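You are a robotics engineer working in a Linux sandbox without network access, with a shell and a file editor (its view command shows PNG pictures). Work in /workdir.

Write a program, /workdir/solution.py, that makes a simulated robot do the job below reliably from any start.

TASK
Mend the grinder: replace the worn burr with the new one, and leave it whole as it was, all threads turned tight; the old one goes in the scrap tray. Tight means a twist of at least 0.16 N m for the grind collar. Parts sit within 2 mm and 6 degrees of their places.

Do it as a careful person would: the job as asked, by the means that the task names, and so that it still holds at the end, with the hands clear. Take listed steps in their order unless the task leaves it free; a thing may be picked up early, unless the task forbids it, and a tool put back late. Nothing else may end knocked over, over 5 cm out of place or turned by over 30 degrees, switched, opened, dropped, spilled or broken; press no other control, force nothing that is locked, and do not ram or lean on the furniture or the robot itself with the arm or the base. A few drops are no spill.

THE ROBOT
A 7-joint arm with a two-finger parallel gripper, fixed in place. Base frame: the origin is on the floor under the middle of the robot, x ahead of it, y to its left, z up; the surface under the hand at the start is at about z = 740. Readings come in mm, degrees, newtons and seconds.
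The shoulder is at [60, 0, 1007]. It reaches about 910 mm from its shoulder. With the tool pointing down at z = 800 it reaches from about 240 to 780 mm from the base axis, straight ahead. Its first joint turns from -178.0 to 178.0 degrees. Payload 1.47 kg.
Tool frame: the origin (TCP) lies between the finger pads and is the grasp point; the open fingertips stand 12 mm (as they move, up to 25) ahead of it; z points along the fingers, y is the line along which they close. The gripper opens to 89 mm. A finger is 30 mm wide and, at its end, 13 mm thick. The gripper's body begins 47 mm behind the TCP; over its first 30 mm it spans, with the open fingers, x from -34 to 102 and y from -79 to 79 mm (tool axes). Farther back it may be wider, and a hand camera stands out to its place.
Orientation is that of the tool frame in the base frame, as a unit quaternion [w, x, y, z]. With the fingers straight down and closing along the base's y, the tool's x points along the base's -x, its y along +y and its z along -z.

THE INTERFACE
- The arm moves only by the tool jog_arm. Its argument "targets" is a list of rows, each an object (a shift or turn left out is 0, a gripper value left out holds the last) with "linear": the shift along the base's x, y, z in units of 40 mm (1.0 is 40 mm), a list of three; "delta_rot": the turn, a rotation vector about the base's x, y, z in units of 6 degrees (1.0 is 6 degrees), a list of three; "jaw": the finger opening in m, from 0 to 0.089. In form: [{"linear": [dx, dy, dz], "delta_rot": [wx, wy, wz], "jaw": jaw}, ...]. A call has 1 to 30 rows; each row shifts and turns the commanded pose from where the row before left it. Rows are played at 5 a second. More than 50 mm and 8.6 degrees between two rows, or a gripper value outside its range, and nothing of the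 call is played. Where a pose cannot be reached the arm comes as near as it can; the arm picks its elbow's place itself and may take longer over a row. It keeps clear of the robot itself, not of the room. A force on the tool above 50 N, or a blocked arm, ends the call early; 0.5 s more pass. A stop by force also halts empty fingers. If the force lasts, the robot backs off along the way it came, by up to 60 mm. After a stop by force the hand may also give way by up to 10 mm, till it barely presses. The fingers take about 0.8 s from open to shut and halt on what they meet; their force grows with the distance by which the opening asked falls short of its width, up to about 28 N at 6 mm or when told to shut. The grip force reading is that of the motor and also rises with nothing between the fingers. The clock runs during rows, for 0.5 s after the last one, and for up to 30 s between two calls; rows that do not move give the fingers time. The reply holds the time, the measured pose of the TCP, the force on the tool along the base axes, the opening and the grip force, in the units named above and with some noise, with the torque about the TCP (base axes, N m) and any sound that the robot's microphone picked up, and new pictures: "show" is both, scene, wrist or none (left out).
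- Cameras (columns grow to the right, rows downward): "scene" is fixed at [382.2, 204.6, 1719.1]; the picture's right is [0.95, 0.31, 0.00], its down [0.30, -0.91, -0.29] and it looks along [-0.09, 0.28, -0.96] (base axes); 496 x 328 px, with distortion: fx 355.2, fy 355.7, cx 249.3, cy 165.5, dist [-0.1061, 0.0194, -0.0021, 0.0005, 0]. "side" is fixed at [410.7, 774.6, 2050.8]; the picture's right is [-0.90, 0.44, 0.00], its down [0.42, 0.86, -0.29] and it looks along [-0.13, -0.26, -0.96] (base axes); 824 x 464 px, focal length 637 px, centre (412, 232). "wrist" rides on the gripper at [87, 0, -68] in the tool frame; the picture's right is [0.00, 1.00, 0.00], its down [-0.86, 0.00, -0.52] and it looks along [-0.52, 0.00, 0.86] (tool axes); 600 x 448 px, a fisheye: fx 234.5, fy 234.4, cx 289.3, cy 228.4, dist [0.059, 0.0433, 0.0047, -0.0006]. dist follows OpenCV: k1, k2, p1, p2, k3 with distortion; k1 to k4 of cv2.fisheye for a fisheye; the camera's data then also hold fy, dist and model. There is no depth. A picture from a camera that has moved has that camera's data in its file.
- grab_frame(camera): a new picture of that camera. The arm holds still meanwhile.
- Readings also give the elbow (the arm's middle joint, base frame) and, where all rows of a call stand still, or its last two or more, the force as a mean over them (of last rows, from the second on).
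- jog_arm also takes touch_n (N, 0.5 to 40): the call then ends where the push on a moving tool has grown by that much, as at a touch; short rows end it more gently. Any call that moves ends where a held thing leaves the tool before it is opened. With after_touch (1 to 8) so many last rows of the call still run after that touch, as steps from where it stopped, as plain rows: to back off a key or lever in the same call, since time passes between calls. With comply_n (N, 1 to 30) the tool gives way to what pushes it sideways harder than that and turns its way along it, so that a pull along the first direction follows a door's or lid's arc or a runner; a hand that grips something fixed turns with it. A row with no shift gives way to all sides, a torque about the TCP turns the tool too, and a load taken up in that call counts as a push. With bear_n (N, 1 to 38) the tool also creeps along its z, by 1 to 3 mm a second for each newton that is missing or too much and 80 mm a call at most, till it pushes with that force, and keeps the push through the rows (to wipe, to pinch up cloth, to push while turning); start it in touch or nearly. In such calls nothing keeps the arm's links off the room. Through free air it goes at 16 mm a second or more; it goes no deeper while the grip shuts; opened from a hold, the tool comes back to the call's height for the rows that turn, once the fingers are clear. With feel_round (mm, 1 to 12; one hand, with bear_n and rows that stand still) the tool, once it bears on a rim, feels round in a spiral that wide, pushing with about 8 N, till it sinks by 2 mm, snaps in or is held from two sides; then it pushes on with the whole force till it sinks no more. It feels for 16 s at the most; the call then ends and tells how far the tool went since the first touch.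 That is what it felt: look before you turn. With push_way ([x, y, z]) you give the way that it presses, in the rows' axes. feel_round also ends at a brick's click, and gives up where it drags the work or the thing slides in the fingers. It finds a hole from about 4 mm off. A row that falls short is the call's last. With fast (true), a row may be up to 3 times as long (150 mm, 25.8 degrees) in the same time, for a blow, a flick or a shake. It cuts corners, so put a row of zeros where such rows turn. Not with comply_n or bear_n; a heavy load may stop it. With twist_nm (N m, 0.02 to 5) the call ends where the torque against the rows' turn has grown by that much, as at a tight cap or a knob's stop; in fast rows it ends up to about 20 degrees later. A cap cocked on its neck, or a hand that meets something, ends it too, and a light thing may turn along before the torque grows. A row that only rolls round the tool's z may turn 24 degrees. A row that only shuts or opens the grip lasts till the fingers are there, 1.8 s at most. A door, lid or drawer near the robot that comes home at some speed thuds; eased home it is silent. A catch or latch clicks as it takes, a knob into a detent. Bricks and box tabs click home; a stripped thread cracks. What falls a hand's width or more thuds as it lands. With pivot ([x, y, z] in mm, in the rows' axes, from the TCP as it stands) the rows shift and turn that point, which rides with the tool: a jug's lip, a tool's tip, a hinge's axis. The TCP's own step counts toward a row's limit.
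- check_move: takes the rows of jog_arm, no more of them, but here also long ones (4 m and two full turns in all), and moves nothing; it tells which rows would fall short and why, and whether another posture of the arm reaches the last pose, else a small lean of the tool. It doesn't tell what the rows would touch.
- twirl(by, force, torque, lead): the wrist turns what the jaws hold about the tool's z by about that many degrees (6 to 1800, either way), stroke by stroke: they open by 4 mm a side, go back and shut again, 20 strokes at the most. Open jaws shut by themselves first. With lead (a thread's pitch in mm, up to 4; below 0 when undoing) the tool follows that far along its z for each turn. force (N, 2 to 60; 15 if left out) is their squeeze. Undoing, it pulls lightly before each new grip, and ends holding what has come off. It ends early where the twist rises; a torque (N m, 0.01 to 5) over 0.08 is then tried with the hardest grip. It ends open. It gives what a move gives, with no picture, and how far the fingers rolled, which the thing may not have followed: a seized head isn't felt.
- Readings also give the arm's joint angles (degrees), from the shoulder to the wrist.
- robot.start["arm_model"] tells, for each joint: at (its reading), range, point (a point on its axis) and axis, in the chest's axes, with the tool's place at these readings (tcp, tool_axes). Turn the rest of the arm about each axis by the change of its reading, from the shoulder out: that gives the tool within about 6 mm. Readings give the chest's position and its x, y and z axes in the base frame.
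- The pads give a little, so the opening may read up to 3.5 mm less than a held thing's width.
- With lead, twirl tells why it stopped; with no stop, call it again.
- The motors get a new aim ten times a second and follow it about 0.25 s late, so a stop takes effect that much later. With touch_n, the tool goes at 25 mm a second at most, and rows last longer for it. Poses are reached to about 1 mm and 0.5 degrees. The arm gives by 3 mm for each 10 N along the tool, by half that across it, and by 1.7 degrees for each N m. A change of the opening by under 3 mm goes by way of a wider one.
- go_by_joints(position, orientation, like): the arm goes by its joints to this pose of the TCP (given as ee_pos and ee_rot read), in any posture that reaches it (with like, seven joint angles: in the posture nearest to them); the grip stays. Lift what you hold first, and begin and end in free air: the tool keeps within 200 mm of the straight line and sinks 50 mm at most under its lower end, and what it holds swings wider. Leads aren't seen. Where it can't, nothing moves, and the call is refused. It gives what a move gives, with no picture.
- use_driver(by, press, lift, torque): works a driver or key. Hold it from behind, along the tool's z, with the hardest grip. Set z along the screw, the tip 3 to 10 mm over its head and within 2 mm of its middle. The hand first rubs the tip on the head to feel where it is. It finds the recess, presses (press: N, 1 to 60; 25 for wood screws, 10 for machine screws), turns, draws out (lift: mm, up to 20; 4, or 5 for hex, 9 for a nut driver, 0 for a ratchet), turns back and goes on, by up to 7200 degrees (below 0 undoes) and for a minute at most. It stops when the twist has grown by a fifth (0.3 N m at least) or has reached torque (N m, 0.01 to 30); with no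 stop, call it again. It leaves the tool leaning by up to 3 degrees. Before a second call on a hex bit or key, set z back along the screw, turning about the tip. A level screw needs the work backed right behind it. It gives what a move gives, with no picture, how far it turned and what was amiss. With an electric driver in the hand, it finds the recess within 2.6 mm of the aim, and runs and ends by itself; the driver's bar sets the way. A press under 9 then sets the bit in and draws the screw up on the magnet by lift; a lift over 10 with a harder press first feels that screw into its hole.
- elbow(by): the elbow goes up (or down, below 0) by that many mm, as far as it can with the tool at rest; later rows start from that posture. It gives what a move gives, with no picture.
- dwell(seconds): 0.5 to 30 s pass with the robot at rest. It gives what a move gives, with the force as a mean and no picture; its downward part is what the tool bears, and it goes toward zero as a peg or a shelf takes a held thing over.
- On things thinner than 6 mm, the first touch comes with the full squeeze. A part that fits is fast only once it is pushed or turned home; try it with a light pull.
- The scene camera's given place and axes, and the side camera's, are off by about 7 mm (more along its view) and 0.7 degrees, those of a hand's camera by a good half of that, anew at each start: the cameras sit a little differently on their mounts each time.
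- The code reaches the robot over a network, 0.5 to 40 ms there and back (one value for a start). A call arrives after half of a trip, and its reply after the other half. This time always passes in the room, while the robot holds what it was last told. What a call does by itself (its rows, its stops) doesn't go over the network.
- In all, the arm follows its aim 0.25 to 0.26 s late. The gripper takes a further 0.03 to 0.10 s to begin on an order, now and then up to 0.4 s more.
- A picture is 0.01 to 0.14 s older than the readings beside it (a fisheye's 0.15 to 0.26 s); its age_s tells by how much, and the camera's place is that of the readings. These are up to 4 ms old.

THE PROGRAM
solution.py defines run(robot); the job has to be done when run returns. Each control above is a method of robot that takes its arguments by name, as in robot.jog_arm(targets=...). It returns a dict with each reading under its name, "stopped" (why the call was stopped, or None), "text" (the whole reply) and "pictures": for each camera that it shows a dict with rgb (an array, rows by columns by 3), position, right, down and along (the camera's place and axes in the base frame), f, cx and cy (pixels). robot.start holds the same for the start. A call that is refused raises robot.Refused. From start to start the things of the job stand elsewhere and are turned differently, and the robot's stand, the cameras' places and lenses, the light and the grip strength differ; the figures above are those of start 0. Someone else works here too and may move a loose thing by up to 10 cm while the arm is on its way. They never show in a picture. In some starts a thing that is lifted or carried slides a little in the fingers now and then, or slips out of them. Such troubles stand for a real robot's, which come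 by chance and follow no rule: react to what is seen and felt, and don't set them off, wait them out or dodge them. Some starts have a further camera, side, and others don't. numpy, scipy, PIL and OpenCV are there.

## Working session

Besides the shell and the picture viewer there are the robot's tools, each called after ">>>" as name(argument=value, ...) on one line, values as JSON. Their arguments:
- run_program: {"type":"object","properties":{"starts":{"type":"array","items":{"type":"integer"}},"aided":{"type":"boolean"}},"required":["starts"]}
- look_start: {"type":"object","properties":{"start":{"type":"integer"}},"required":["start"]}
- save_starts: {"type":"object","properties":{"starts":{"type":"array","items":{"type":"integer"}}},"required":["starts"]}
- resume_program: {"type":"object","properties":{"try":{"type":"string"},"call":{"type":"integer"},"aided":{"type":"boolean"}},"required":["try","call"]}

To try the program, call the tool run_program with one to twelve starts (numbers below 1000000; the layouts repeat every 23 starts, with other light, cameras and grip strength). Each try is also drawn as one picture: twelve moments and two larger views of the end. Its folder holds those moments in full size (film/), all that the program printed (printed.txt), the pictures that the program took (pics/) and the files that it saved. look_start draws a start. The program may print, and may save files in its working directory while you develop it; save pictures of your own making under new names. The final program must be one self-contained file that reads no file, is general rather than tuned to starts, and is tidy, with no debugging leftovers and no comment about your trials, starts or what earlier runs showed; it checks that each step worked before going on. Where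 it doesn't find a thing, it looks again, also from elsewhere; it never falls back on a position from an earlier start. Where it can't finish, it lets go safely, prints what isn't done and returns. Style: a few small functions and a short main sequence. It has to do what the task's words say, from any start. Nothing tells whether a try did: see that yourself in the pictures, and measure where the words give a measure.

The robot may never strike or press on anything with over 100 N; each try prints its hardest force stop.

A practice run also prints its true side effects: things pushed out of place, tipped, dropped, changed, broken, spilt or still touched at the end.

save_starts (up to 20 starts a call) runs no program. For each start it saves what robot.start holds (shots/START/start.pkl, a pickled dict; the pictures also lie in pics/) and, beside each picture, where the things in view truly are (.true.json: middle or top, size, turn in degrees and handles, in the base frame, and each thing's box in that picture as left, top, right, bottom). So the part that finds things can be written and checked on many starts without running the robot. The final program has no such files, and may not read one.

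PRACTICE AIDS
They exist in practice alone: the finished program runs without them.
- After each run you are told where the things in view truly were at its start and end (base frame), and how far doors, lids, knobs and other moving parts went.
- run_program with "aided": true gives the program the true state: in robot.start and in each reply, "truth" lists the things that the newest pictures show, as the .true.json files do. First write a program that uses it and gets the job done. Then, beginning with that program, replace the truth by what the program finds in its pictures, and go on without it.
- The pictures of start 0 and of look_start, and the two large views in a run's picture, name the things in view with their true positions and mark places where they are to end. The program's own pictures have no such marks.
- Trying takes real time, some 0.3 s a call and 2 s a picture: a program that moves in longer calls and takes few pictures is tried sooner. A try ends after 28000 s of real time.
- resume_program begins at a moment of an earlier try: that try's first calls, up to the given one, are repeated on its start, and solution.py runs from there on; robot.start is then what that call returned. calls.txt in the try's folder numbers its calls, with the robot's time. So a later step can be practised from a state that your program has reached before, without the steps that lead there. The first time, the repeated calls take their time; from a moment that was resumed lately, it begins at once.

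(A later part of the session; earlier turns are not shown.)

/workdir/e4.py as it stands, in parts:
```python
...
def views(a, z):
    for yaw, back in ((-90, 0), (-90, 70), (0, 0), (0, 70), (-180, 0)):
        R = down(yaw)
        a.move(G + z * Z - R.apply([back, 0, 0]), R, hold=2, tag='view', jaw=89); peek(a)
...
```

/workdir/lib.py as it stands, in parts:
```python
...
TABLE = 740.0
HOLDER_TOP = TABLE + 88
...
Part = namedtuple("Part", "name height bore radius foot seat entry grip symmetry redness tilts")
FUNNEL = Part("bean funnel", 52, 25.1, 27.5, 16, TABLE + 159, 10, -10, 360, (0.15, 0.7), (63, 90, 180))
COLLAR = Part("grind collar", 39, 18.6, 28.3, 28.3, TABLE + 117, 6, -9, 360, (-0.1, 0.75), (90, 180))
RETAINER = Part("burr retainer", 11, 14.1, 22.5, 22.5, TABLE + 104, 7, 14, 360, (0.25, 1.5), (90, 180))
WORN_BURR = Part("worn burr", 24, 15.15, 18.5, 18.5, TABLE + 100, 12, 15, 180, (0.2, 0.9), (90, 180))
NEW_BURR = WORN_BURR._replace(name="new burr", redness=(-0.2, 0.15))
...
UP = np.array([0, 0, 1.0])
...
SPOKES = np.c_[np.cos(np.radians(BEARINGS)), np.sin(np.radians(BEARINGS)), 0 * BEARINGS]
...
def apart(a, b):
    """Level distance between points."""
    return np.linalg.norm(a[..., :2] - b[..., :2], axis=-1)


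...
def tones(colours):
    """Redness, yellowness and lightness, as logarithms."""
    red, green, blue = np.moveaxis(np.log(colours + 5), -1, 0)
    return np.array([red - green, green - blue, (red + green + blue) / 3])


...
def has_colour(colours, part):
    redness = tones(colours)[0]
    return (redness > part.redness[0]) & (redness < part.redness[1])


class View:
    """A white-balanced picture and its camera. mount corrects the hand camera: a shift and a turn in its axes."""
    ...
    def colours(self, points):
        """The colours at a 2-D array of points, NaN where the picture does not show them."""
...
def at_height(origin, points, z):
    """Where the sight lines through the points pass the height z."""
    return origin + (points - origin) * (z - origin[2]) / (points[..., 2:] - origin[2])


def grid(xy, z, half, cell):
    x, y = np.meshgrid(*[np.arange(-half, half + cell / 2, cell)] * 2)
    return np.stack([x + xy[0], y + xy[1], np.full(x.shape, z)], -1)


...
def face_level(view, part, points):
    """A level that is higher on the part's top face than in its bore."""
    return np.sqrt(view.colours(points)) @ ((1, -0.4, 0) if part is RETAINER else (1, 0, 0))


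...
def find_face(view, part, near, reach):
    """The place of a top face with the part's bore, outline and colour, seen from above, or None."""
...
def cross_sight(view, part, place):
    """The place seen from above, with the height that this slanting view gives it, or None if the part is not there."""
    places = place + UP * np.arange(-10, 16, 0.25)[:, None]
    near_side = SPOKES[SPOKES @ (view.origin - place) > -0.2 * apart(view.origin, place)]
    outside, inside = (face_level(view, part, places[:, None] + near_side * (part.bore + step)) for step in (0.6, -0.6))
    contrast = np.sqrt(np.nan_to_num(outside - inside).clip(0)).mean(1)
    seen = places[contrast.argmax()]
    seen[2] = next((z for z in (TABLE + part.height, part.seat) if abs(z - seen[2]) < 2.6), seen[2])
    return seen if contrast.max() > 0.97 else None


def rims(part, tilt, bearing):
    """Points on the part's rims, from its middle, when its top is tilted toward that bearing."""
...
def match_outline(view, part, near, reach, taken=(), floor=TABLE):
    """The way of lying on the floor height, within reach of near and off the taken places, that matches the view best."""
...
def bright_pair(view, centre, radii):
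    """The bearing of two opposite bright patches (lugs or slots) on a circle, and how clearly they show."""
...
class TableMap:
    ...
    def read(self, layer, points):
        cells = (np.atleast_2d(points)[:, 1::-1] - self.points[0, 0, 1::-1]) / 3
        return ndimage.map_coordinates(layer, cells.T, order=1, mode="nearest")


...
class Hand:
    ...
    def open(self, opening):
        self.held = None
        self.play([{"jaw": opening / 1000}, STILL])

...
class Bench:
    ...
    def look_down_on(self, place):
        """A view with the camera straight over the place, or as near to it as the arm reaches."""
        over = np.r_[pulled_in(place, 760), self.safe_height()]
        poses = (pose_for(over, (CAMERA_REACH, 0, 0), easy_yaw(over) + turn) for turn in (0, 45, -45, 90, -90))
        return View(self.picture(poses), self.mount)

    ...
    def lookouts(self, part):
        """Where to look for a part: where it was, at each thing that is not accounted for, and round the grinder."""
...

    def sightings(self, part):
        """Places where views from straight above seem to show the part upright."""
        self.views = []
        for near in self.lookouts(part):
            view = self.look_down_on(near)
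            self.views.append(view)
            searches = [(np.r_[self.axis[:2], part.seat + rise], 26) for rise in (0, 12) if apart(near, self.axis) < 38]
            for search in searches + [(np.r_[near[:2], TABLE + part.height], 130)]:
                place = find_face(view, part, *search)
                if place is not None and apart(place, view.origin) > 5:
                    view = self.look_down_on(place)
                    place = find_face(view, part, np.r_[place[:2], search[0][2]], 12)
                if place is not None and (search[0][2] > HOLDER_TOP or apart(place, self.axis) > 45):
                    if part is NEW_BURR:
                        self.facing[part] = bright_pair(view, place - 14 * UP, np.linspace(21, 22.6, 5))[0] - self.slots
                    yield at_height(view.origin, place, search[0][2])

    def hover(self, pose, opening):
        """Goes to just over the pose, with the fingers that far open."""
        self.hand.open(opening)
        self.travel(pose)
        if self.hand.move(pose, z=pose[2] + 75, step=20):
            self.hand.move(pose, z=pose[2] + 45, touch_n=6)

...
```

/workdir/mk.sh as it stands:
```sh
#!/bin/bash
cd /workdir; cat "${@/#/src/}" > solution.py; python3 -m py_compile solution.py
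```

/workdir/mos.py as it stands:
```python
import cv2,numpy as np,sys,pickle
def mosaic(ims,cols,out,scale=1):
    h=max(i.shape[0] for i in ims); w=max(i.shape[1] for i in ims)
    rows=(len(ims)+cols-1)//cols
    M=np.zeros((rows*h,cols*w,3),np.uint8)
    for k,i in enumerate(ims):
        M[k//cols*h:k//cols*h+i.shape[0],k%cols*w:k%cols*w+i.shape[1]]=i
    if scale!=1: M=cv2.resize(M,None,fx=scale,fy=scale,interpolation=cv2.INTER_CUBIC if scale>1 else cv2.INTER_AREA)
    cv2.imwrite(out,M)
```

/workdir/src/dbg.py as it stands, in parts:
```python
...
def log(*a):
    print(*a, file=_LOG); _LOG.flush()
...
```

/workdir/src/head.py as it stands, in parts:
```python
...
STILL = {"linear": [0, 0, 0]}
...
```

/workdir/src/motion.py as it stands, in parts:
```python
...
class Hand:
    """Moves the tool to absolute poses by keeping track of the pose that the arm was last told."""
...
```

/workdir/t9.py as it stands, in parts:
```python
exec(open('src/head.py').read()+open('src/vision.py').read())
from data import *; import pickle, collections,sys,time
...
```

```bash
cd /workdir && cat > t38.py <<'E'
from lib import *
import glob,json,re,sys,pickle,ast
def load(f):
    d=json.load(open(f[:-4]+'.json')); d['rgb']=cv2.imread(f)[...,::-1].copy(); return d
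PARTS={p.name:p for p in (FUNNEL,COLLAR,RETAINER,WORN_BURR,NEW_BURR)}
out=[]
for d in sorted(sum((glob.glob(f'runs/{b}_*') for b in sys.argv[1:]),[])):
    pics=sorted((f for f in glob.glob(d+'/pics/*.png') if not f.split('/')[-1].startswith('000')),key=lambda f:int(f.split('/')[-1].split('_')[0]))
    L=open(d+'/log.txt').read().split('\n'); k=-1; mount=None
    assert len(pics)==sum('grab_frame' in l for l in L if l.startswith('#')),d
    T={j['call']:j for j in map(json.loads,open(d+'/truth.jsonl'))}
    for l in L:
        if l.startswith('#') and 'jog_arm' in l: tcp=np.array(ast.literal_eval(re.search(r'p=(\[.*?\])',l)[1]))
        if l.startswith('#') and 'grab_frame' in l: k+=1; call=int(l.split()[0][1:])
        if l.startswith('== mount'): mount=np.array(ast.literal_eval(l[9:]))[:6]
        m=re.match(r'   \.\. cross_sight (.*?) \[(.*?)\] -> (.*)',l)
        if m:
            t=next((t for t in T[call]['truth'] if t['name']==m[1] and 'centre' in t),None)
            out.append(dict(run=d[5:],call=call,part=m[1],place=np.array(m[2].split(),float),ok=m[3]!='None',pic={**load(pics[k]),'tcp':tcp},mount=mount,
                true=None if t is None else np.array([*t['centre'][:2],t['foot_top_z'][1],t['tilt']])))
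pickle.dump(out,open('cross_'+'_'.join(sys.argv[1:])+'.pkl','wb')); print(len(out))
E
python3 t38.py 048 && cat > t39.py <<'E'
from lib import *
import pickle,glob
from mos import mosaic
np.set_printoptions(suppress=True,precision=2,linewidth=200)
PARTS={p.name:p for p in (FUNNEL,COLLAR,RETAINER,WORN_BURR,NEW_BURR)}
D=sum((pickle.load(open(f,'rb')) for f in glob.glob('cross_*.pkl')),[])
def contrast(view,part,place):
    places = place + UP * np.arange(-10, 16, 0.25)[:, None]
    near_side = SPOKES[SPOKES @ (view.origin - place) > -0.2 * apart(view.origin, place)]
    outside, inside = (face_level(view, part, places[:, None] + near_side * (part.bore + step)) for step in (0.6, -0.6))
    return np.sqrt(np.nan_to_num(outside - inside).clip(0)).mean(1).max()
R=defaultdict(list); N=defaultdict(list); ims=[]; rng=np.random.default_rng(0)
for e in D:
    v=View(e['pic'],e['mount']); p=PARTS[e['part']]; c=contrast(v,p,e['place'])
    good=e['true'] is not None and apart(e['true'],e['place'])<2.5 and e['true'][3]<8
    if good:
        R[p.name].append(c)
        for r in (3,6,12,25,50):
            a=rng.uniform(0,6.3); N[p.name,r].append(contrast(v,p,e['place']+r*np.array([np.cos(a),np.sin(a),0])))
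    if not good or c<1.1:
        print(e['run'],e['call'],p.name,e['place'],e['true'],round(c,2),e['ok'])
        im=np.uint8(np.nan_to_num(v.colours(grid(e['place'],e['place'][2],36,.3))).clip(0,255))[...,::-1].copy(); cv2.circle(im,(120,120),round(p.bore/.3),(0,255,0),1); cv2.putText(im,f"{e['run'][9:]} {e['call']} {c:.2f}",(2,12),0,.45,(255,255,255),1); ims.append(im)
for n,c in R.items(): print(n,len(c),np.sort(c)[:6],np.median(c).round(2),'off by 3,6,12,25,50: max',[round(max(N[n,r]),2) for r in (3,6,12,25,50)])
mosaic(ims[:18],6,'v/cross.png')
E
python3 t39.py
```

```text
222
048_start147 63 new burr [400.2 510.1 764. ] [473. 499. 764.   0.] 0.13 False
048_start158 55 new burr [209.8 421.4 764. ] [148. 411. 764.   0.] 0.17 False
048_start41 95 new burr [396.7 638.6 764. ] [396. 640. 764.   0.] 0.87 False
048_start41 263 new burr [395.9 638.7 764. ] [396. 639. 764.   0.] 0.96 False
048_start41 311 new burr [396.  638.8 764. ] [396. 639. 764.   0.] 0.98 True
new burr 40 [0.87 0.96 0.98 1.34 1.34 1.42] 1.68 off by 3,6,12,25,50: max [np.float64(1.66), np.float64(1.58), np.float64(0.78), np.float64(0.55), np.float64(0.74)]
bean funnel 54 [1.2  1.24 1.28 1.28 1.31 1.35] 1.51 off by 3,6,12,25,50: max [np.float64(1.33), np.float64(1.38), np.float64(0.76), np.float64(0.79), np.float64(0.51)]
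grind collar 65 [1.13 1.18 1.31 1.34 1.34 1.35] 1.71 off by 3,6,12,25,50: max [np.float64(1.93), np.float64(1.51), np.float64(0.96), np.float64(0.56), np.float64(0.71)]
burr retainer 49 [1.28 1.37 1.47 1.48 1.48 1.51] 1.63 off by 3,6,12,25,50: max [np.float64(1.76), np.float64(1.46), np.float64(0.64), np.float64(0.47), np.float64(0.46)]
worn burr 12 [1.16 1.34 1.34 1.44 1.47 1.49] 1.5 off by 3,6,12,25,50: max [np.float64(1.28), np.float64(0.97), np.float64(1.11), np.float64(0.3), np.float64(0.7)]
```

View /workdir/v/cross.png

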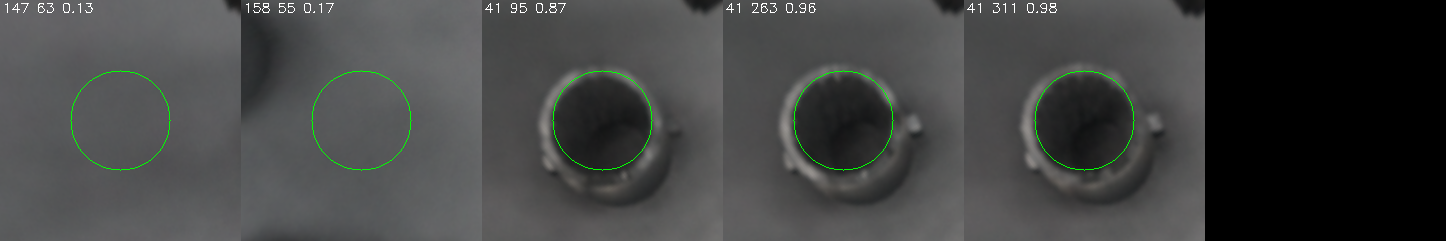

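```bash
cd /workdir && cat > t40.py <<'E'
from lib import *
import pickle,glob
np.set_printoptions(suppress=True,precision=2,linewidth=200)
PARTS={p.name:p for p in (FUNNEL,COLLAR,RETAINER,WORN_BURR,NEW_BURR)}
D=sum((pickle.load(open(f,'rb')) for f in glob.glob('cross_*.pkl')),[])
dz=np.arange(-10, 16, 0.25)
def contrast(view,part,place):
    places = place + UP * dz[:, None]
    near = SPOKES @ (view.origin - place) > -0.2 * apart(view.origin, place)
    outside, inside = (face_level(view, part, places[:, None] + SPOKES * (part.bore + step)) for step in (0.6, -0.6))
    c=np.sqrt(np.nan_to_num(outside - inside).clip(0))
    n,a=c[:,near].mean(1),c.mean(1); k=n.argmax()
    return [n.max(),a.max(),max(n[k],a[k]),max(n[k],c[k,~near].mean())],[dz[k],dz[a.argmax()]]
R=defaultdict(list); N=defaultdict(list); H=defaultdict(list); rng=np.random.default_rng(0)
for e in D:
    v=View(e['pic'],e['mount']); p=PARTS[e['part']]; c,h=contrast(v,p,e['place'])
    if e['true'] is not None and apart(e['true'],e['place'])<2.5 and e['true'][3]<8:
        R[p.name].append(c); H[p.name].append(np.array(h)+e['place'][2]-e['true'][2])
        if c[0]<1.1: print(e['run'],np.array(c),h)
        for r in (12,18,25,50):
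            for _ in range(3):
                a=rng.uniform(0,6.3); N[p.name].append(contrast(v,p,e['place']+r*np.array([np.cos(a),np.sin(a),0]))[0])
for n,c in R.items(): print(n.ljust(14),'true min',np.min(c,0),'false 99%',np.percentile(N[n],99,axis=0),'max',np.max(N[n],0),'height err max',np.abs(H[n]).max(0))
E
python3 t40.py
```

```text
048_start41 [0.87 0.97 0.97 1.09] [np.float64(-2.75), np.float64(-2.75)]
048_start41 [0.96 1.06 1.06 1.19] [np.float64(-1.5), np.float64(-1.5)]
048_start41 [0.98 1.11 1.1  1.25] [np.float64(-0.75), np.float64(-1.25)]
new burr       true min [0.87 0.97 0.97 1.09] false 99% [0.77 0.77 0.82 0.9 ] max [1.1  0.88 1.1  1.1 ] height err max [2.75 2.75]
bean funnel    true min [1.2  1.22 1.21 1.23] false 99% [0.68 0.76 0.72 0.88] max [0.79 1.07 0.87 1.07] height err max [2.25 1.75]
grind collar   true min [1.13 0.91 1.13 1.13] false 99% [0.87 0.74 0.88 0.96] max [1.12 0.9  1.12 1.13] height err max [2.5  3.25]
burr retainer  true min [1.28 1.33 1.32 1.38] false 99% [0.58 0.7  0.65 0.74] max [0.73 0.77 0.77 1.26] height err max [1.5  1.75]
worn burr      true min [1.16 1.17 1.17 1.17] false 99% [1.24 0.93 1.24 1.24] max [1.5  1.06 1.5  1.5 ] height err max [0.75 0.75]
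```

```bash
cd /workdir && cat > t41.py <<'E'
from lib import *
import pickle,glob,json,ast,re
from mos import mosaic
np.set_printoptions(suppress=True,precision=2,linewidth=200)
PARTS={p.name:p for p in (FUNNEL,COLLAR,RETAINER,WORN_BURR,NEW_BURR)}
D=sum((pickle.load(open(f,'rb')) for f in glob.glob('cross_*.pkl')),[])
dz=np.arange(-10, 16, 0.25)
def contrast(view,part,place):
    places = place + UP * dz[:, None]
    near = SPOKES[SPOKES @ (view.origin - place) > -0.2 * apart(view.origin, place)]
    outside, inside = (face_level(view, part, places[:, None] + near * (part.bore + step)) for step in (0.6, -0.6))
    c=np.sqrt(np.nan_to_num(outside - inside).clip(0)).mean(1); return c.max(),dz[c.argmax()]
P=[];N=[];rng=np.random.default_rng(0)
for e in D:
    p=PARTS[e['part']]
    if e['place'][2]<800 and e['true'] is not None and apart(e['true'],e['place'])<2.5:
        v=View(e['pic'],e['mount']); P.append(contrast(v,p,e['place']))
        for r in (12,18,25,35,50,70):
            for _ in range(2): a=rng.uniform(0,6.3); N.append(contrast(v,p,e['place']+r*np.array([np.cos(a),np.sin(a),0])))
P,N=np.array(P),np.array(N)
old=lambda X:((X[:,0]>.97)&(X[:,1]>-2.6)).mean()
new=lambda X,t:(((X[:,0]>.97)&(X[:,1]>-4))|((X[:,0]>t)&(abs(X[:,1])<4))).mean()
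print(len(P),len(N),'old',old(P),old(N),'new',[(t,new(P,t),round(new(N,t),4)) for t in (.8,.7,.6)])
d='runs/048_start161'; L=open(d+'/log.txt').read().split('\n')
pics=sorted((f for f in glob.glob(d+'/pics/*.png') if not f.split('/')[-1].startswith('000')),key=lambda f:int(f.split('/')[-1].split('_')[0])); k=-1; ims=[]; keep=[]
for l in L:
    if l.startswith('#') and 'jog_arm' in l: tcp=np.array(ast.literal_eval(re.search(r'p=(\[.*?\])',l)[1]))
    if l.startswith('#') and 'grab_frame' in l: k+=1
    if l.startswith('== mount'): mount=np.array(ast.literal_eval(l[9:]))[:6]
    if re.match(r'   \.\. match_outline bean funnel \[ 46',l):
        pic=json.load(open(pics[k][:-4]+'.json')); pic['rgb']=cv2.imread(pics[k])[...,::-1].copy(); pic['tcp']=tcp; v=View(pic,mount); c=np.array([46.5,496.5,760]); keep.append((pic,mount,c))
        pts=grid(c,760,45,.4); col=v.colours(pts); m=has_colour(col,FUNNEL)
        ring=(apart(pts,c)<25)&(apart(pts,c)>19); print(l[30:], 'coloured',m[ring].mean().round(2),'tones',np.median(tones(col)[:,ring],axis=1))
        ims.append(np.uint8(np.nan_to_num(col*1.5).clip(0,255))[...,::-1])
mosaic(ims,4,'v/fun.png'); pickle.dump(keep,open('funnel180.pkl','wb'))
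E
python3 t41.py
```

```text
108 1296 old 0.9814814814814815 0.0 new [(0.8, np.float64(1.0), np.float64(0.0)), (0.7, np.float64(1.0), np.float64(0.0008)), (0.6, np.float64(1.0), np.float64(0.0039))]
l [ 46.6 496.7 766. ] 15 -> 0.36 [ 46.6 496.7 766. ] 180 0 coloured 0.04 tones [0.11 0.05 5.  ]
l [ 46.6 496.7 766. ] 4 -> 0.57 [ 46.5 495.5 766. ] 180 0 coloured 0.44 tones [0.1  0.05 3.88]
l [ 46.4 496.6 766. ] 15 -> 0.47 [ 46.4 496.6 766. ] 180 0 coloured 0.07 tones [0.11 0.05 5.01]
l [ 46.4 496.6 766. ] 4 -> 0.62 [ 46.3 495.4 766. ] 180 0 coloured 0.45 tones [0.11 0.05 3.87]
```

View /workdir/v/fun.png

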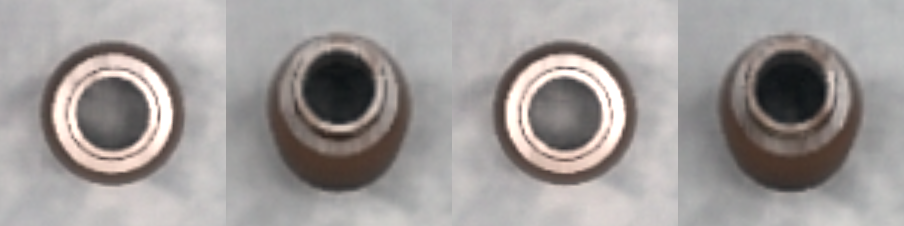

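```bash
cd /workdir && python3 - <<'E'
def sub(p,old,new):
    s=open(p).read(); assert s.count(old)==1,(p,old); open(p,'w').write(s.replace(old,new))
sub('src/vision.py',"""    seen = places[contrast.argmax()]
    seen[2] = next((z for z in (TABLE + part.height, part.seat) if abs(z - seen[2]) < 2.6), seen[2])
    return seen if contrast.max() > 0.97 else None
""","""    seen = places[contrast.argmax()]
    for z, slack, least_contrast in ((TABLE + part.height, 4, 0.7), (part.seat, 2.6, 0.97), (seen[2], 1, 0.97)):
        if abs(seen[2] - z) < slack and contrast.max() > least_contrast:
            return np.r_[seen[:2], z]
    return None
""")
old=open('src/job.py').read() if 'def sightings' in open('src/job.py').read() else None
f='src/job.py' if old else 'src/motion.py'
s=open(f).read(); a=s.index('    def sightings(self, part):'); b=s.index('    def hover(self')
s=s[:a]+'''    def faces(self, part, near):
        """Places where a view from straight above this spot seems to show the part upright."""
        view = self.look_down_on(near)
        self.views.append(view)
        searches = [(np.r_[self.axis[:2], part.seat + rise], 26) for rise in (0, 12) if apart(near, self.axis) < 38]
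        for search in searches + [(np.r_[near[:2], TABLE + part.height], 130)]:
            place = find_face(view, part, *search)
            if place is not None and apart(place, view.origin) > 5:
                view = self.look_down_on(place)
                place = find_face(view, part, np.r_[place[:2], search[0][2]], 12)
            if place is not None and (search[0][2] > HOLDER_TOP or apart(place, self.axis) > 45):
                if part is NEW_BURR:
                    self.facing[part] = bright_pair(view, place - 14 * UP, np.linspace(21, 22.6, 5))[0] - self.slots
                yield at_height(view.origin, place, search[0][2])

    def sightings(self, part):
        """Where the part seems to stand upright. A sighting that does not hold is followed by a second look there."""
        self.views = []
        for near in self.lookouts(part):
            for place in self.faces(part, near):
                yield place
                yield from self.faces(part, place)

'''+s[b:]
open(f,'w').write(s); print(f)
E
cat src/head.py src/vision.py src/motion.py src/job.py > lib.py && cat > t42.py <<'E'
from lib import *
import pickle,glob,json,ast,re
np.set_printoptions(suppress=True,precision=2,linewidth=200)
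PARTS={p.name:p for p in (FUNNEL,COLLAR,RETAINER,WORN_BURR,NEW_BURR)}
D=sum((pickle.load(open(f,'rb')) for f in glob.glob('cross_*.pkl')),[])
print([(e['run'],e['call']) for e in D if (cross_sight(View(e['pic'],e['mount']),PARTS[e['part']],e['place']) is not None)!=e['ok']])
for lo in (.15,.1,.08,.06):
    F=FUNNEL._replace(redness=(lo,.7))
    print(lo,[(round(m.score,2),m.tilt) for m in (match_outline(View(p,mt),F,c,15) for p,mt,c in pickle.load(open('funnel180.pkl','rb')))])
d='runs/048_start161'; L=open(d+'/log.txt').read().split('\n')
pics=sorted((f for f in glob.glob(d+'/pics/*.png') if not f.split('/')[-1].startswith('000')),key=lambda f:int(f.split('/')[-1].split('_')[0])); k=-1
for l in L:
    if l.startswith('#') and 'jog_arm' in l: tcp=np.array(ast.literal_eval(re.search(r'p=(\[.*?\])',l)[1]))
    if l.startswith('== mount'): mount=np.array(ast.literal_eval(l[9:]))[:6]
    if l.startswith('#') and 'grab_frame' in l:
        k+=1; n=int(l.split()[0][1:])
        if 670<n<736:
            pic=json.load(open(pics[k][:-4]+'.json')); pic['rgb']=cv2.imread(pics[k])[...,::-1].copy(); pic['tcp']=tcp; v=View(pic,mount)
            ms=[match_outline(v,FUNNEL._replace(redness=(lo,.7)),v.origin,70,[np.array([220,530,0.])]) for lo in (.15,.08)]
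            print(n,[(round(m.score,2),m.middle[:2].round(),m.tilt) for m in ms])
E
python3 t42.py | sed 's/np.float64//g; s/array//g'
```

```text
src/job.py
[('048_start41', 95), ('048_start41', 263)]
0.15 [(np.float32(0.35), 180), (np.float32(0.67), 180), (np.float32(0.47), 180), (np.float32(0.7), 180)]
0.1 [(np.float32(0.95), 180), (np.float32(0.91), 180), (np.float32(0.95), 180), (np.float32(0.91), 180)]
0.08 [(np.float32(0.95), 180), (np.float32(0.91), 180), (np.float32(0.95), 180), (np.float32(0.91), 180)]
0.06 [(np.float32(0.95), 180), (np.float32(0.91), 180), (np.float32(0.95), 180), (np.float32(0.91), 180)]
672 [(np.float32(0.1), ([235., 492.]), 90), (np.float32(0.12), ([235., 492.]), 90)]
676 [(np.float32(0.11), ([257., 547.]), 90), (np.float32(0.19), ([194., 597.]), 90)]
680 [(np.float32(0.1), ([183., 548.]), 90), (np.float32(0.17), ([ 82., 505.]), 90)]
684 [(np.float32(0.15), ([187., 508.]), 90), (np.float32(0.26), ([248., 584.]), 90)]
688 [(np.float32(0.38), ([ 47., 497.]), 180), (np.float32(0.94), ([ 47., 497.]), 180)]
692 [(np.float32(0.17), ([256., 508.]), 90), (np.float32(0.23), ([256., 508.]), 90)]
696 [(np.float32(0.02), ([207., 570.]), 63), (np.float32(0.15), ([196., 624.]), 90)]
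700 [(np.float32(0.36), ([373., 537.]), 63), (np.float32(0.36), ([373., 537.]), 63)]
704 [(np.float32(0.38), ([380., 547.]), 63), (np.float32(0.38), ([380., 547.]), 63)]
708 [(np.float32(0.46), ([386., 552.]), 63), (np.float32(0.46), ([386., 552.]), 63)]
712 [(np.float32(0.38), ([382., 547.]), 63), (np.float32(0.38), ([382., 547.]), 63)]
716 [(np.float32(0.11), ([391., 734.]), 63), (np.float32(0.19), ([389., 733.]), 63)]
720 [(np.float32(0.1), ([183., 546.]), 90), (np.float32(0.22), ([246., 599.]), 90)]
724 [(np.float32(0.13), ([ 82., 502.]), 90), (np.float32(0.16), ([ 82., 505.]), 90)]
728 [(np.float32(0.11), ([183., 512.]), 90), (np.float32(0.14), ([183., 512.]), 90)]
732 [(np.float32(0.11), ([202., 493.]), 63), (np.float32(0.14), ([257., 512.]), 90)]
```

```bash
cd /workdir && python3 - <<'E'
def sub(p,old,new):
    s=open(p).read(); assert s.count(old)==1,(p,old); open(p,'w').write(s.replace(old,new))
sub('src/vision.py',"""    for z, slack, least_contrast in ((TABLE + part.height, 4, 0.7), (part.seat, 2.6, 0.97), (seen[2], 1, 0.97)):
        if abs(seen[2] - z) < slack and contrast.max() > least_contrast:
            return np.r_[seen[:2], z]
    return None
""","""    on_table, seated = abs(seen[2] - TABLE - part.height) < 4, abs(seen[2] - part.seat) < 2.6
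    seen[2] = TABLE + part.height if on_table else part.seat if seated else seen[2]
    return seen if contrast.max() > (0.7 if on_table else 0.97) else None
""")
sub('src/head.py',"(0.15, 0.7), (63","(0.08, 0.7), (63")
E
./mk.sh head.py vision.py motion.py job.py ins.py dbg.py; cat src/head.py src/vision.py src/motion.py src/job.py > lib.py; python3 t42.py | head -1
```

```text
[('048_start41', 95), ('048_start41', 263)]
```

>>> run_program(starts=[161,41,147,12,29,163,162,146,23,27,80,86], aided=true)

```text
start 161: the program ran to its end; ended at 534 s after 443 calls; force stops 0; side effects: none; picture: runs/049_start161/film.png
truly, at the start (base frame, mm): new burr middle [371.0, 433.0, 752.0], turned -114.0 degrees; bean funnel middle [220.0, 530.0, 873.0], turned 0.0 degrees; grind collar middle [220.0, 530.0, 837.0], turned 0.0 degrees; worn burr middle [220.0, 530.0, 828.0], turned 0.0 degrees; scrap tray top [375.0, 561.0, 744.0], turned 26.0 degrees
truly, at the end (base frame, mm): new burr middle [220.0, 530.0, 828.0], turned 180.0 degrees; bean funnel middle [221.0, 531.0, 873.0], turned 0.0 degrees; grind collar middle [220.0, 530.0, 838.0], turned 3.0 degrees; worn burr middle [375.0, 559.0, 756.0], turned 17.0 degrees; scrap tray top [375.0, 561.0, 744.0], turned 26.0 degrees; scrap tray middle [375.0, 561.0, 754.0], turned 26.0 degrees; grinder leaflet middle [257.0, 782.0, 873.0], turned 2.0 degrees
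The grinder is mended, with its grind collar tightened to 0.27 N m.

start 41: the program ran to its end; ended at 597 s after 566 calls; force stops 0; side effects: none; picture: runs/049_start41/film.png
truly, at the start (base frame, mm): new burr middle [396.0, 640.0, 752.0], turned -17.0 degrees; bean funnel middle [220.0, 580.0, 873.0], turned 0.0 degrees; grind collar middle [220.0, 580.0, 837.0], turned 0.0 degrees; worn burr middle [220.0, 580.0, 828.0], turned 0.0 degrees; scrap tray top [250.0, 462.0, 744.0], turned -83.0 degrees
truly, at the end (base frame, mm): new burr middle [221.0, 581.0, 828.0], turned 1.0 degrees; bean funnel middle [220.0, 581.0, 873.0], turned 5.0 degrees; grind collar middle [220.0, 580.0, 838.0], turned 7.0 degrees; worn burr middle [251.0, 462.0, 756.0], turned -67.0 degrees; scrap tray top [250.0, 462.0, 744.0], turned -83.0 degrees; scrap tray middle [250.0, 462.0, 754.0], turned -83.0 degrees; grinder leaflet middle [334.0, 882.0, 873.0], turned 17.0 degrees
The grinder is mended, with its grind collar tightened to 0.29 N m.

start 147: the program ran to its end; ended at 590 s after 564 calls; force stops 0; side effects: none; picture: runs/049_start147/film.png
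truly, at the start (base frame, mm): new burr middle [401.0, 510.0, 752.0], turned -11.0 degrees; burr retainer middle [170.0, 530.0, 838.0], turned 0.0 degrees; bean funnel middle [170.0, 530.0, 873.0], turned 0.0 degrees; grind collar middle [170.0, 530.0, 837.0], turned 0.0 degrees; worn burr middle [170.0, 530.0, 828.0], turned 0.0 degrees; scrap tray top [295.0, 689.0, 744.0], turned 18.0 degrees
truly, at the end (base frame, mm): new burr middle [170.0, 530.0, 828.0], turned 0.0 degrees; burr retainer middle [170.0, 530.0, 838.0], turned 0.0 degrees; bean funnel middle [170.0, 529.0, 873.0], turned 0.0 degrees; grind collar middle [170.0, 530.0, 838.0], turned 1.0 degrees; worn burr middle [295.0, 689.0, 756.0], turned -7.0 degrees; scrap tray top [295.0, 689.0, 744.0], turned 18.0 degrees; scrap tray middle [295.0, 689.0, 754.0], turned 18.0 degrees; grinder leaflet middle [211.0, 900.0, 873.0], turned 3.0 degrees
The grinder is mended, with its grind collar tightened to 0.32 N m.

start 12: the program ran to its end; ended at 552 s after 502 calls; force stops 0; side effects: none; picture: runs/049_start12/film.png
truly, at the start (base frame, mm): new burr middle [303.0, 376.0, 752.0], turned 118.0 degrees; bean funnel middle [170.0, 480.0, 873.0], turned 0.0 degrees; grind collar middle [170.0, 480.0, 837.0], turned 0.0 degrees; worn burr middle [170.0, 480.0, 828.0], turned 0.0 degrees; scrap tray top [368.0, 534.0, 744.0], turned -5.0 degrees
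truly, at the end (base frame, mm): new burr middle [170.0, 480.0, 828.0], turned 180.0 degrees; burr retainer middle [170.0, 480.0, 838.0], turned 0.0 degrees; bean funnel middle [170.0, 480.0, 873.0], turned 6.0 degrees; grind collar middle [170.0, 480.0, 838.0], turned 6.0 degrees; worn burr middle [369.0, 535.0, 756.0], turned -17.0 degrees; scrap tray top [368.0, 534.0, 744.0], turned -5.0 degrees; scrap tray middle [368.0, 534.0, 754.0], turned -5.0 degrees; grinder leaflet middle [164.0, 805.0, 873.0], turned -1.0 degrees
The grinder is mended, with its grind collar tightened to 0.29 N m.

start 29: the program ran to its end; ended at 776 s after 678 calls; force stops 0; side effects: none; picture: runs/049_start29/film.png
truly, at the start (base frame, mm): new burr middle [329.0, 382.0, 752.0], turned -171.0 degrees; bean funnel middle [270.0, 480.0, 873.0], turned 0.0 degrees; grind collar middle [270.0, 480.0, 837.0], turned 0.0 degrees; worn burr middle [270.0, 480.0, 828.0], turned 0.0 degrees; scrap tray top [488.0, 579.0, 744.0], turned 17.0 degrees
truly, at the end (base frame, mm): new burr middle [270.0, 479.0, 828.0], turned -1.0 degrees; burr retainer middle [270.0, 480.0, 838.0], turned -1.0 degrees; bean funnel middle [271.0, 480.0, 873.0], turned 0.0 degrees; grind collar middle [270.0, 480.0, 838.0], turned 3.0 degrees; worn burr middle [487.0, 578.0, 756.0], turned 1.0 degrees; scrap tray top [488.0, 579.0, 744.0], turned 17.0 degrees; grinder leaflet middle [146.0, 723.0, 873.0], turned 6.0 degrees; scrap tray middle [488.0, 579.0, 754.0], turned 17.0 degrees
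Trying again, as the new burr slipped out of the fingers.
The grinder is mended, with its grind collar tightened to 0.28 N m.

start 163: the program ran to its end; ended at 576 s after 508 calls; force stops 0; side effects: none; picture: runs/049_start163/film.png
truly, at the start (base frame, mm): new burr middle [183.0, 313.0, 752.0], turned 35.0 degrees; bean funnel middle [220.0, 430.0, 873.0], turned 0.0 degrees; grind collar middle [220.0, 430.0, 837.0], turned 0.0 degrees; worn burr middle [220.0, 430.0, 828.0], turned 0.0 degrees; scrap tray top [424.0, 437.0, 744.0], turned -23.0 degrees
truly, at the end (base frame, mm): new burr middle [220.0, 429.0, 828.0], turned 2.0 degrees; bean funnel middle [220.0, 431.0, 873.0], turned 2.0 degrees; grind collar middle [220.0, 430.0, 838.0], turned -4.0 degrees; worn burr middle [423.0, 437.0, 756.0], turned -19.0 degrees; scrap tray top [424.0, 437.0, 744.0], turned -23.0 degrees; scrap tray middle [424.0, 437.0, 754.0], turned -23.0 degrees; grinder leaflet middle [192.0, 750.0, 873.0], turned -19.0 degrees
The grinder is mended, with its grind collar tightened to 0.29 N m.

start 162: the program ran to its end; ended at 536 s after 471 calls; force stops 0; side effects: none; picture: runs/049_start162/film.png
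truly, at the start (base frame, mm): new burr middle [303.0, 312.0, 752.0], turned 171.0 degrees; bean funnel middle [120.0, 480.0, 873.0], turned 0.0 degrees; grind collar middle [120.0, 480.0, 837.0], turned 0.0 degrees; worn burr middle [120.0, 480.0, 828.0], turned 0.0 degrees; scrap tray top [295.0, 556.0, 744.0], turned -104.0 degrees; pump barrel middle [642.0, 530.0, 825.0], turned 0.0 degrees; scrap tray middle [295.0, 556.0, 754.0], turned -104.0 degrees
truly, at the end (base frame, mm): new burr middle [120.0, 480.0, 828.0], turned 180.0 degrees; bean funnel middle [120.0, 481.0, 873.0], turned -1.0 degrees; grind collar middle [120.0, 480.0, 838.0], turned 0.0 degrees; worn burr middle [295.0, 557.0, 756.0], turned -65.0 degrees; scrap tray top [295.0, 556.0, 744.0], turned -104.0 degrees; scrap tray middle [295.0, 556.0, 754.0], turned -104.0 degrees; grinder leaflet middle [88.0, 824.0, 873.0], turned 4.0 degrees
The grinder is mended, with its grind collar tightened to 0.29 N m.

start 146: the program ran to its end; ended at 734 s after 662 calls; force stops 0; side effects: none; picture: runs/049_start146/film.png
truly, at the start (base frame, mm): new burr middle [371.0, 290.0, 752.0], turned 36.0 degrees; bean funnel middle [220.0, 430.0, 873.0], turned 0.0 degrees; grind collar middle [220.0, 430.0, 837.0], turned 0.0 degrees; worn burr middle [220.0, 430.0, 828.0], turned 0.0 degrees; scrap tray top [436.0, 497.0, 744.0], turned 7.0 degrees
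truly, at the end (base frame, mm): new burr middle [220.0, 429.0, 828.0], turned 1.0 degrees; burr retainer middle [219.0, 430.0, 838.0], turned 5.0 degrees; bean funnel middle [220.0, 430.0, 873.0], turned 1.0 degrees; grind collar middle [220.0, 430.0, 838.0], turned 2.0 degrees; worn burr middle [436.0, 497.0, 756.0], turned 43.0 degrees; scrap tray top [436.0, 497.0, 744.0], turned 7.0 degrees; grinder leaflet middle [259.0, 699.0, 873.0], turned -7.0 degrees; scrap tray middle [436.0, 497.0, 754.0], turned 7.0 degrees
Trying again, as the grind collar slipped out of the fingers.
The grinder is mended, with its grind collar tightened to 0.28 N m.

start 23: the program ran to its end; ended at 579 s after 510 calls; force stops 0; side effects: none; picture: runs/049_start23/film.png
truly, at the start (base frame, mm): new burr middle [371.0, 433.0, 752.0], turned -114.0 degrees; bean funnel middle [220.0, 530.0, 873.0], turned 0.0 degrees; grind collar middle [220.0, 530.0, 837.0], turned 0.0 degrees; worn burr middle [220.0, 530.0, 828.0], turned 0.0 degrees; scrap tray top [375.0, 561.0, 744.0], turned 26.0 degrees; valve coil middle [-372.0, 418.0, 758.0], turned 20.0 degrees
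truly, at the end (base frame, mm): new burr middle [220.0, 530.0, 828.0], turned -180.0 degrees; burr retainer middle [220.0, 531.0, 838.0], turned 0.0 degrees; bean funnel middle [220.0, 530.0, 873.0], turned 0.0 degrees; grind collar middle [220.0, 530.0, 838.0], turned 8.0 degrees; worn burr middle [374.0, 560.0, 756.0], turned 18.0 degrees; scrap tray top [375.0, 561.0, 744.0], turned 26.0 degrees; scrap tray middle [375.0, 561.0, 754.0], turned 26.0 degrees; grinder leaflet middle [257.0, 782.0, 873.0], turned 2.0 degrees
The grinder is mended, with its grind collar tightened to 0.27 N m.

start 27: the program ran to its end; ended at 539 s after 477 calls; force stops 0; side effects: none; picture: runs/049_start27/film.png
truly, at the start (base frame, mm): new burr middle [79.0, 500.0, 752.0], turned 54.0 degrees; bean funnel middle [170.0, 530.0, 873.0], turned 0.0 degrees; grind collar middle [170.0, 530.0, 837.0], turned 0.0 degrees; worn burr middle [170.0, 530.0, 828.0], turned 0.0 degrees; scrap tray top [438.0, 511.0, 744.0], turned -142.0 degrees
truly, at the end (base frame, mm): new burr middle [170.0, 530.0, 828.0], turned 1.0 degrees; burr retainer middle [170.0, 531.0, 838.0], turned 0.0 degrees; bean funnel middle [170.0, 530.0, 873.0], turned 0.0 degrees; grind collar middle [170.0, 530.0, 838.0], turned 0.0 degrees; worn burr middle [439.0, 509.0, 756.0], turned 25.0 degrees; scrap tray top [438.0, 511.0, 744.0], turned -142.0 degrees; scrap tray middle [438.0, 511.0, 754.0], turned -142.0 degrees; grinder leaflet middle [105.0, 857.0, 873.0], turned -9.0 degrees
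The grinder is mended, with its grind collar tightened to 0.28 N m.

start 80: the program ran to its end; ended at 537 s after 461 calls; force stops 0; side effects: none; picture: runs/049_start80/film.png
truly, at the start (base frame, mm): new burr middle [225.0, 383.0, 752.0], turned 51.0 degrees; bean funnel middle [120.0, 480.0, 873.0], turned 0.0 degrees; grind collar middle [120.0, 480.0, 837.0], turned 0.0 degrees; worn burr middle [120.0, 480.0, 828.0], turned 0.0 degrees; scrap tray top [295.0, 570.0, 744.0], turned 156.0 degrees; scrap tray middle [295.0, 570.0, 754.0], turned 156.0 degrees
truly, at the end (base frame, mm): new burr middle [120.0, 481.0, 828.0], turned -1.0 degrees; burr retainer middle [120.0, 480.0, 838.0], turned -1.0 degrees; bean funnel middle [120.0, 479.0, 873.0], turned 0.0 degrees; grind collar middle [120.0, 480.0, 838.0], turned 5.0 degrees; worn burr middle [295.0, 571.0, 756.0], turned -19.0 degrees; scrap tray top [295.0, 570.0, 744.0], turned 156.0 degrees; scrap tray middle [295.0, 570.0, 754.0], turned 156.0 degrees; grinder leaflet middle [207.0, 808.0, 873.0], turned -3.0 degrees
The grinder is mended, with its grind collar tightened to 0.29 N m.

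start 86: the program ran to its end; ended at 519 s after 450 calls; force stops 0; side effects: none; picture: runs/049_start86/film.png
truly, at the start (base frame, mm): new burr middle [83.0, 282.0, 752.0], turned -79.0 degrees; bean funnel middle [120.0, 430.0, 873.0], turned 0.0 degrees; grind collar middle [120.0, 430.0, 837.0], turned 0.0 degrees; worn burr middle [120.0, 430.0, 828.0], turned 0.0 degrees; scrap tray top [282.0, 485.0, 744.0], turned -14.0 degrees
truly, at the end (base frame, mm): new burr middle [120.0, 430.0, 828.0], turned 0.0 degrees; bean funnel middle [120.0, 430.0, 873.0], turned 0.0 degrees; grind collar middle [120.0, 430.0, 838.0], turned 1.0 degrees; worn burr middle [282.0, 485.0, 756.0], turned -17.0 degrees; scrap tray top [282.0, 485.0, 744.0], turned -14.0 degrees; scrap tray middle [282.0, 485.0, 754.0], turned -14.0 degrees; grinder leaflet middle [185.0, 790.0, 873.0], turned 2.0 degrees
The grinder is mended, with its grind collar tightened to 0.28 N m.
```

```bash
cd /workdir && python3 rep.py 049 | cut -c1-330
```

```text
049_start12 calls 502 ax[0.1 0.  0. ] blocked burr 7.7@286 blocked burr 7.8@295 blocked burr 7.9@299 twist 0.29 blocked funnel 6.6@475 blocked funnel 7.1@479 blocked funnel 8.4@484 | The grinder is mended, with it
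049_start23 calls 510 ax[ 0.2 -0.   0. ] nocross@166 twist 0.27 | The grinder is mended, with it
049_start27 calls 477 ax[0. 0. 0.] twist 0.28 | The grinder is mended, with it
049_start29 calls 678 ax[ 0.1 -0.1  0. ] 
     !!282 insert  : new burr slipped out of fingers sv290 sv358 tumbled new burr 0.72 [348.8 362.3 752. ] 180 0 true [349.0, 362.0, 752.0] 180@402 twist 0.28 | The grinder is mended, with it
049_start41 calls 566 ax[ 0.2 -0.1  0. ] nocross@139 sv144 blocked collar 4.5@445 twist 0.29 | The grinder is mended, with it
049_start80 calls 461 ax[0.2 0.  0. ] twist 0.29 | The grinder is mended, with it
049_start86 calls 450 ax[-0. -0.  0.] twist 0.28 | The grinder is mended, with it
049_start146 calls 662 ax[0.1 0.  0. ] nocross@111 sv116 
     !!384 insert  : grind collar slipped out of fingers sv397 sv477 err collar[  0.6   0.6 -24. ]@497 twist 0.28 | The grinder is mended, with it
049_start147 calls 564 ax[ 0.1 -0.   0. ] nocross@120 sv125 twist 0.32 | The grinder is mended, with it
049_start161 calls 443 ax[ 0.3 -0.2  0. ] twist 0.27 | The grinder is mended, with it
049_start162 calls 471 ax[ 0.3 -0.   0. ] twist 0.29 | The grinder is mended, with it
049_start163 calls 508 ax[0.1 0.1 0. ] nocross@165 twist 0.29 blocked funnel 4.3@486 | The grinder is mended, with it
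```

```bash
cd /workdir && python3 t38.py 049 && python3 - <<'E'
import pickle,numpy as np
np.set_printoptions(suppress=True,precision=1)
for e in pickle.load(open('cross_049.pkl','rb')):
    if not e['ok'] or (e['true'] is not None and abs(e['true'][:3]-e['place']).max()>5.5): print(e['run'],e['call'],e['part'],e['place'],'true',e['true'],e['ok'])
E
for x in 41:139 146:111 147:120; do f=runs/049_start${x%:*}/log.txt; grep -A14 "^#${x#*:} " $f | grep -E "find_face|>>" | cut -c1-120; echo; done; f=runs/049_start146/log.txt;  awk '/^#384 /,/^#506 /' $f | grep -E "find_face.*-> \[|cross_sight|==|>>|TROUBLE|^#(49[89]|50[0-6]) " | cut -c1-200
```

```text
213
049_start146 111 bean funnel [ 93.8 466.4 792. ] true [110. 528. 792.   0.] False
049_start147 120 bean funnel [ 45.3 548.  792. ] true [-29. 498. 792.   0.] False
049_start163 165 grind collar [307.3 322.5 779. ] true [251. 299. 779.   0.] False
049_start23 166 grind collar [  2.9 601.8 779. ] true [-52. 623. 779.   0.] False
049_start41 139 bean funnel [ 94.  599.6 792. ] true [108. 662. 792.   0.] False
   .. find_face bean funnel [ 94.  599.6 792. ] 130 -> None
>> survey  

   .. find_face bean funnel [ 93.8 466.4 792. ] 130 -> None
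>> survey  

   .. find_face bean funnel [ 45.3 548.  792. ] 130 -> None
>> survey  

!! TROUBLE in insert  : the grind collar slipped out of the fingers
>> let_go  grind collar
>> release  grind collar
>> put_on grind collar 
>> uncover_and_check grind collar 
>> take_off grind collar 
>> free_place grind collar 
== free (array([ 94.1, 412. , 779. ]), np.float64(-4.725266691075944))
>> find grind collar 
>> survey  
>> survey  
>> find_askew grind collar 
== found grind collar [206.6 422.6 865. ] err (array([  0.6,   0.6, -24. ]), 'yaw', -10.0, 'tilt', 39, 'call', 493) facing 1074.9 pose [-151.    0.]
>> lift grind collar 
#498 jog_arm n=9 {'touch_n': 6} t=505.0 p=[206.4, 423.1, 846.7] a=[-150.7, -0.0, 0.1] j7=34.0 F=[0.4, -0.4, 0.2] T=[0.0, 0.01, 0.03] w=88.8 
#499 jog_arm n=1  t=505.8 p=[206.8, 423.0, 844.6] a=[-150.7, -0.0, 0.1] j7=33.7 F=[-0.1, 0.1, -0.1] T=[-0.03, 0.0, -0.02] w=88.8 
#500 jog_arm n=1  t=506.5 p=[205.6, 422.3, 846.0] a=[-150.7, -0.0, 0.1] j7=34.0 F=[-1.0, -0.7, -0.3] T=[0.05, -0.01, 0.01] w=88.8 
#501 jog_arm n=1  t=507.2 p=[207.2, 422.3, 846.0] a=[-151.3, -0.0, 0.1] j7=34.2 F=[-0.1, -0.3, 0.4] T=[0.03, 0.01, -0.02] w=88.8 
#502 jog_arm n=1  t=507.9 p=[207.0, 422.4, 846.1] a=[-151.3, -0.0, 0.1] j7=34.2 F=[-0.8, 0.9, 0.7] T=[-0.02, 0.01, -0.01] w=88.8 
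#503 jog_arm n=3  t=509.4 p=[207.0, 422.5, 846.2] a=[-151.3, 0.0, 0.0] j7=34.2 F=[0.11, 0.14, -0.05] T=[0.0, -0.04, 0.04] w=57.5 
#504 jog_arm n=6 {'touch_n': 15} t=511.1 p=[206.3, 422.5, 872.0] a=[-151.3, 0.0, 0.0] j7=38.0 F=[0.7, -0.1, 0.0] T=[0.02, 0.02, 0.01] w=57.5 
>> put_down  grind collar
#505 check_move n=4 
#506 jog_arm n=2  t=512.1 p=[206.2, 423.2, 910.8] a=[-151.1, 0.0, 0.0] j7=42.5 F=[0.1, 0.5, -0.7] T=[0.02, -0.03, -0.01] w=57.5 
```

```bash
cd /workdir && cat > src/x9.py <<'E'

_play = Hand.play
_state = dict(rng=None, left=3)
def _dropping_play(self, rows, **options):
    """practice only: lets go in mid-carry, to exercise the recovery"""
    if _state['rng'] is None: _state['rng'] = np.random.default_rng(int(abs(sum(self.robot.start['ee_pos'])) * 10) + SEED)
    rng = _state['rng']
    level = np.linalg.norm(np.sum([r.get('linear', [0, 0, 0])[:2] for r in rows], axis=0)) * 40
    if self.held and not options and level > 60 and len(rows) < 22 and _state['left'] and rng.random() < 0.33:
        _state['left'] -= 1; k = int(rng.integers(len(rows)))
        log('== HARNESS drop', self.held.name, k, len(rows))
        rows = [dict(r) for r in rows] + [dict(STILL), dict(STILL), {'jaw': 0}, STILL, STILL]
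        rows[k]['jaw'] = min(0.089, (self.held_width + 14) / 1000)
    return _play(self, rows, **options)
Hand.play = _dropping_play
SEED = 1
E
./mk.sh head.py vision.py motion.py job.py x9.py ins.py dbg.py
```

```text
(no output)
```

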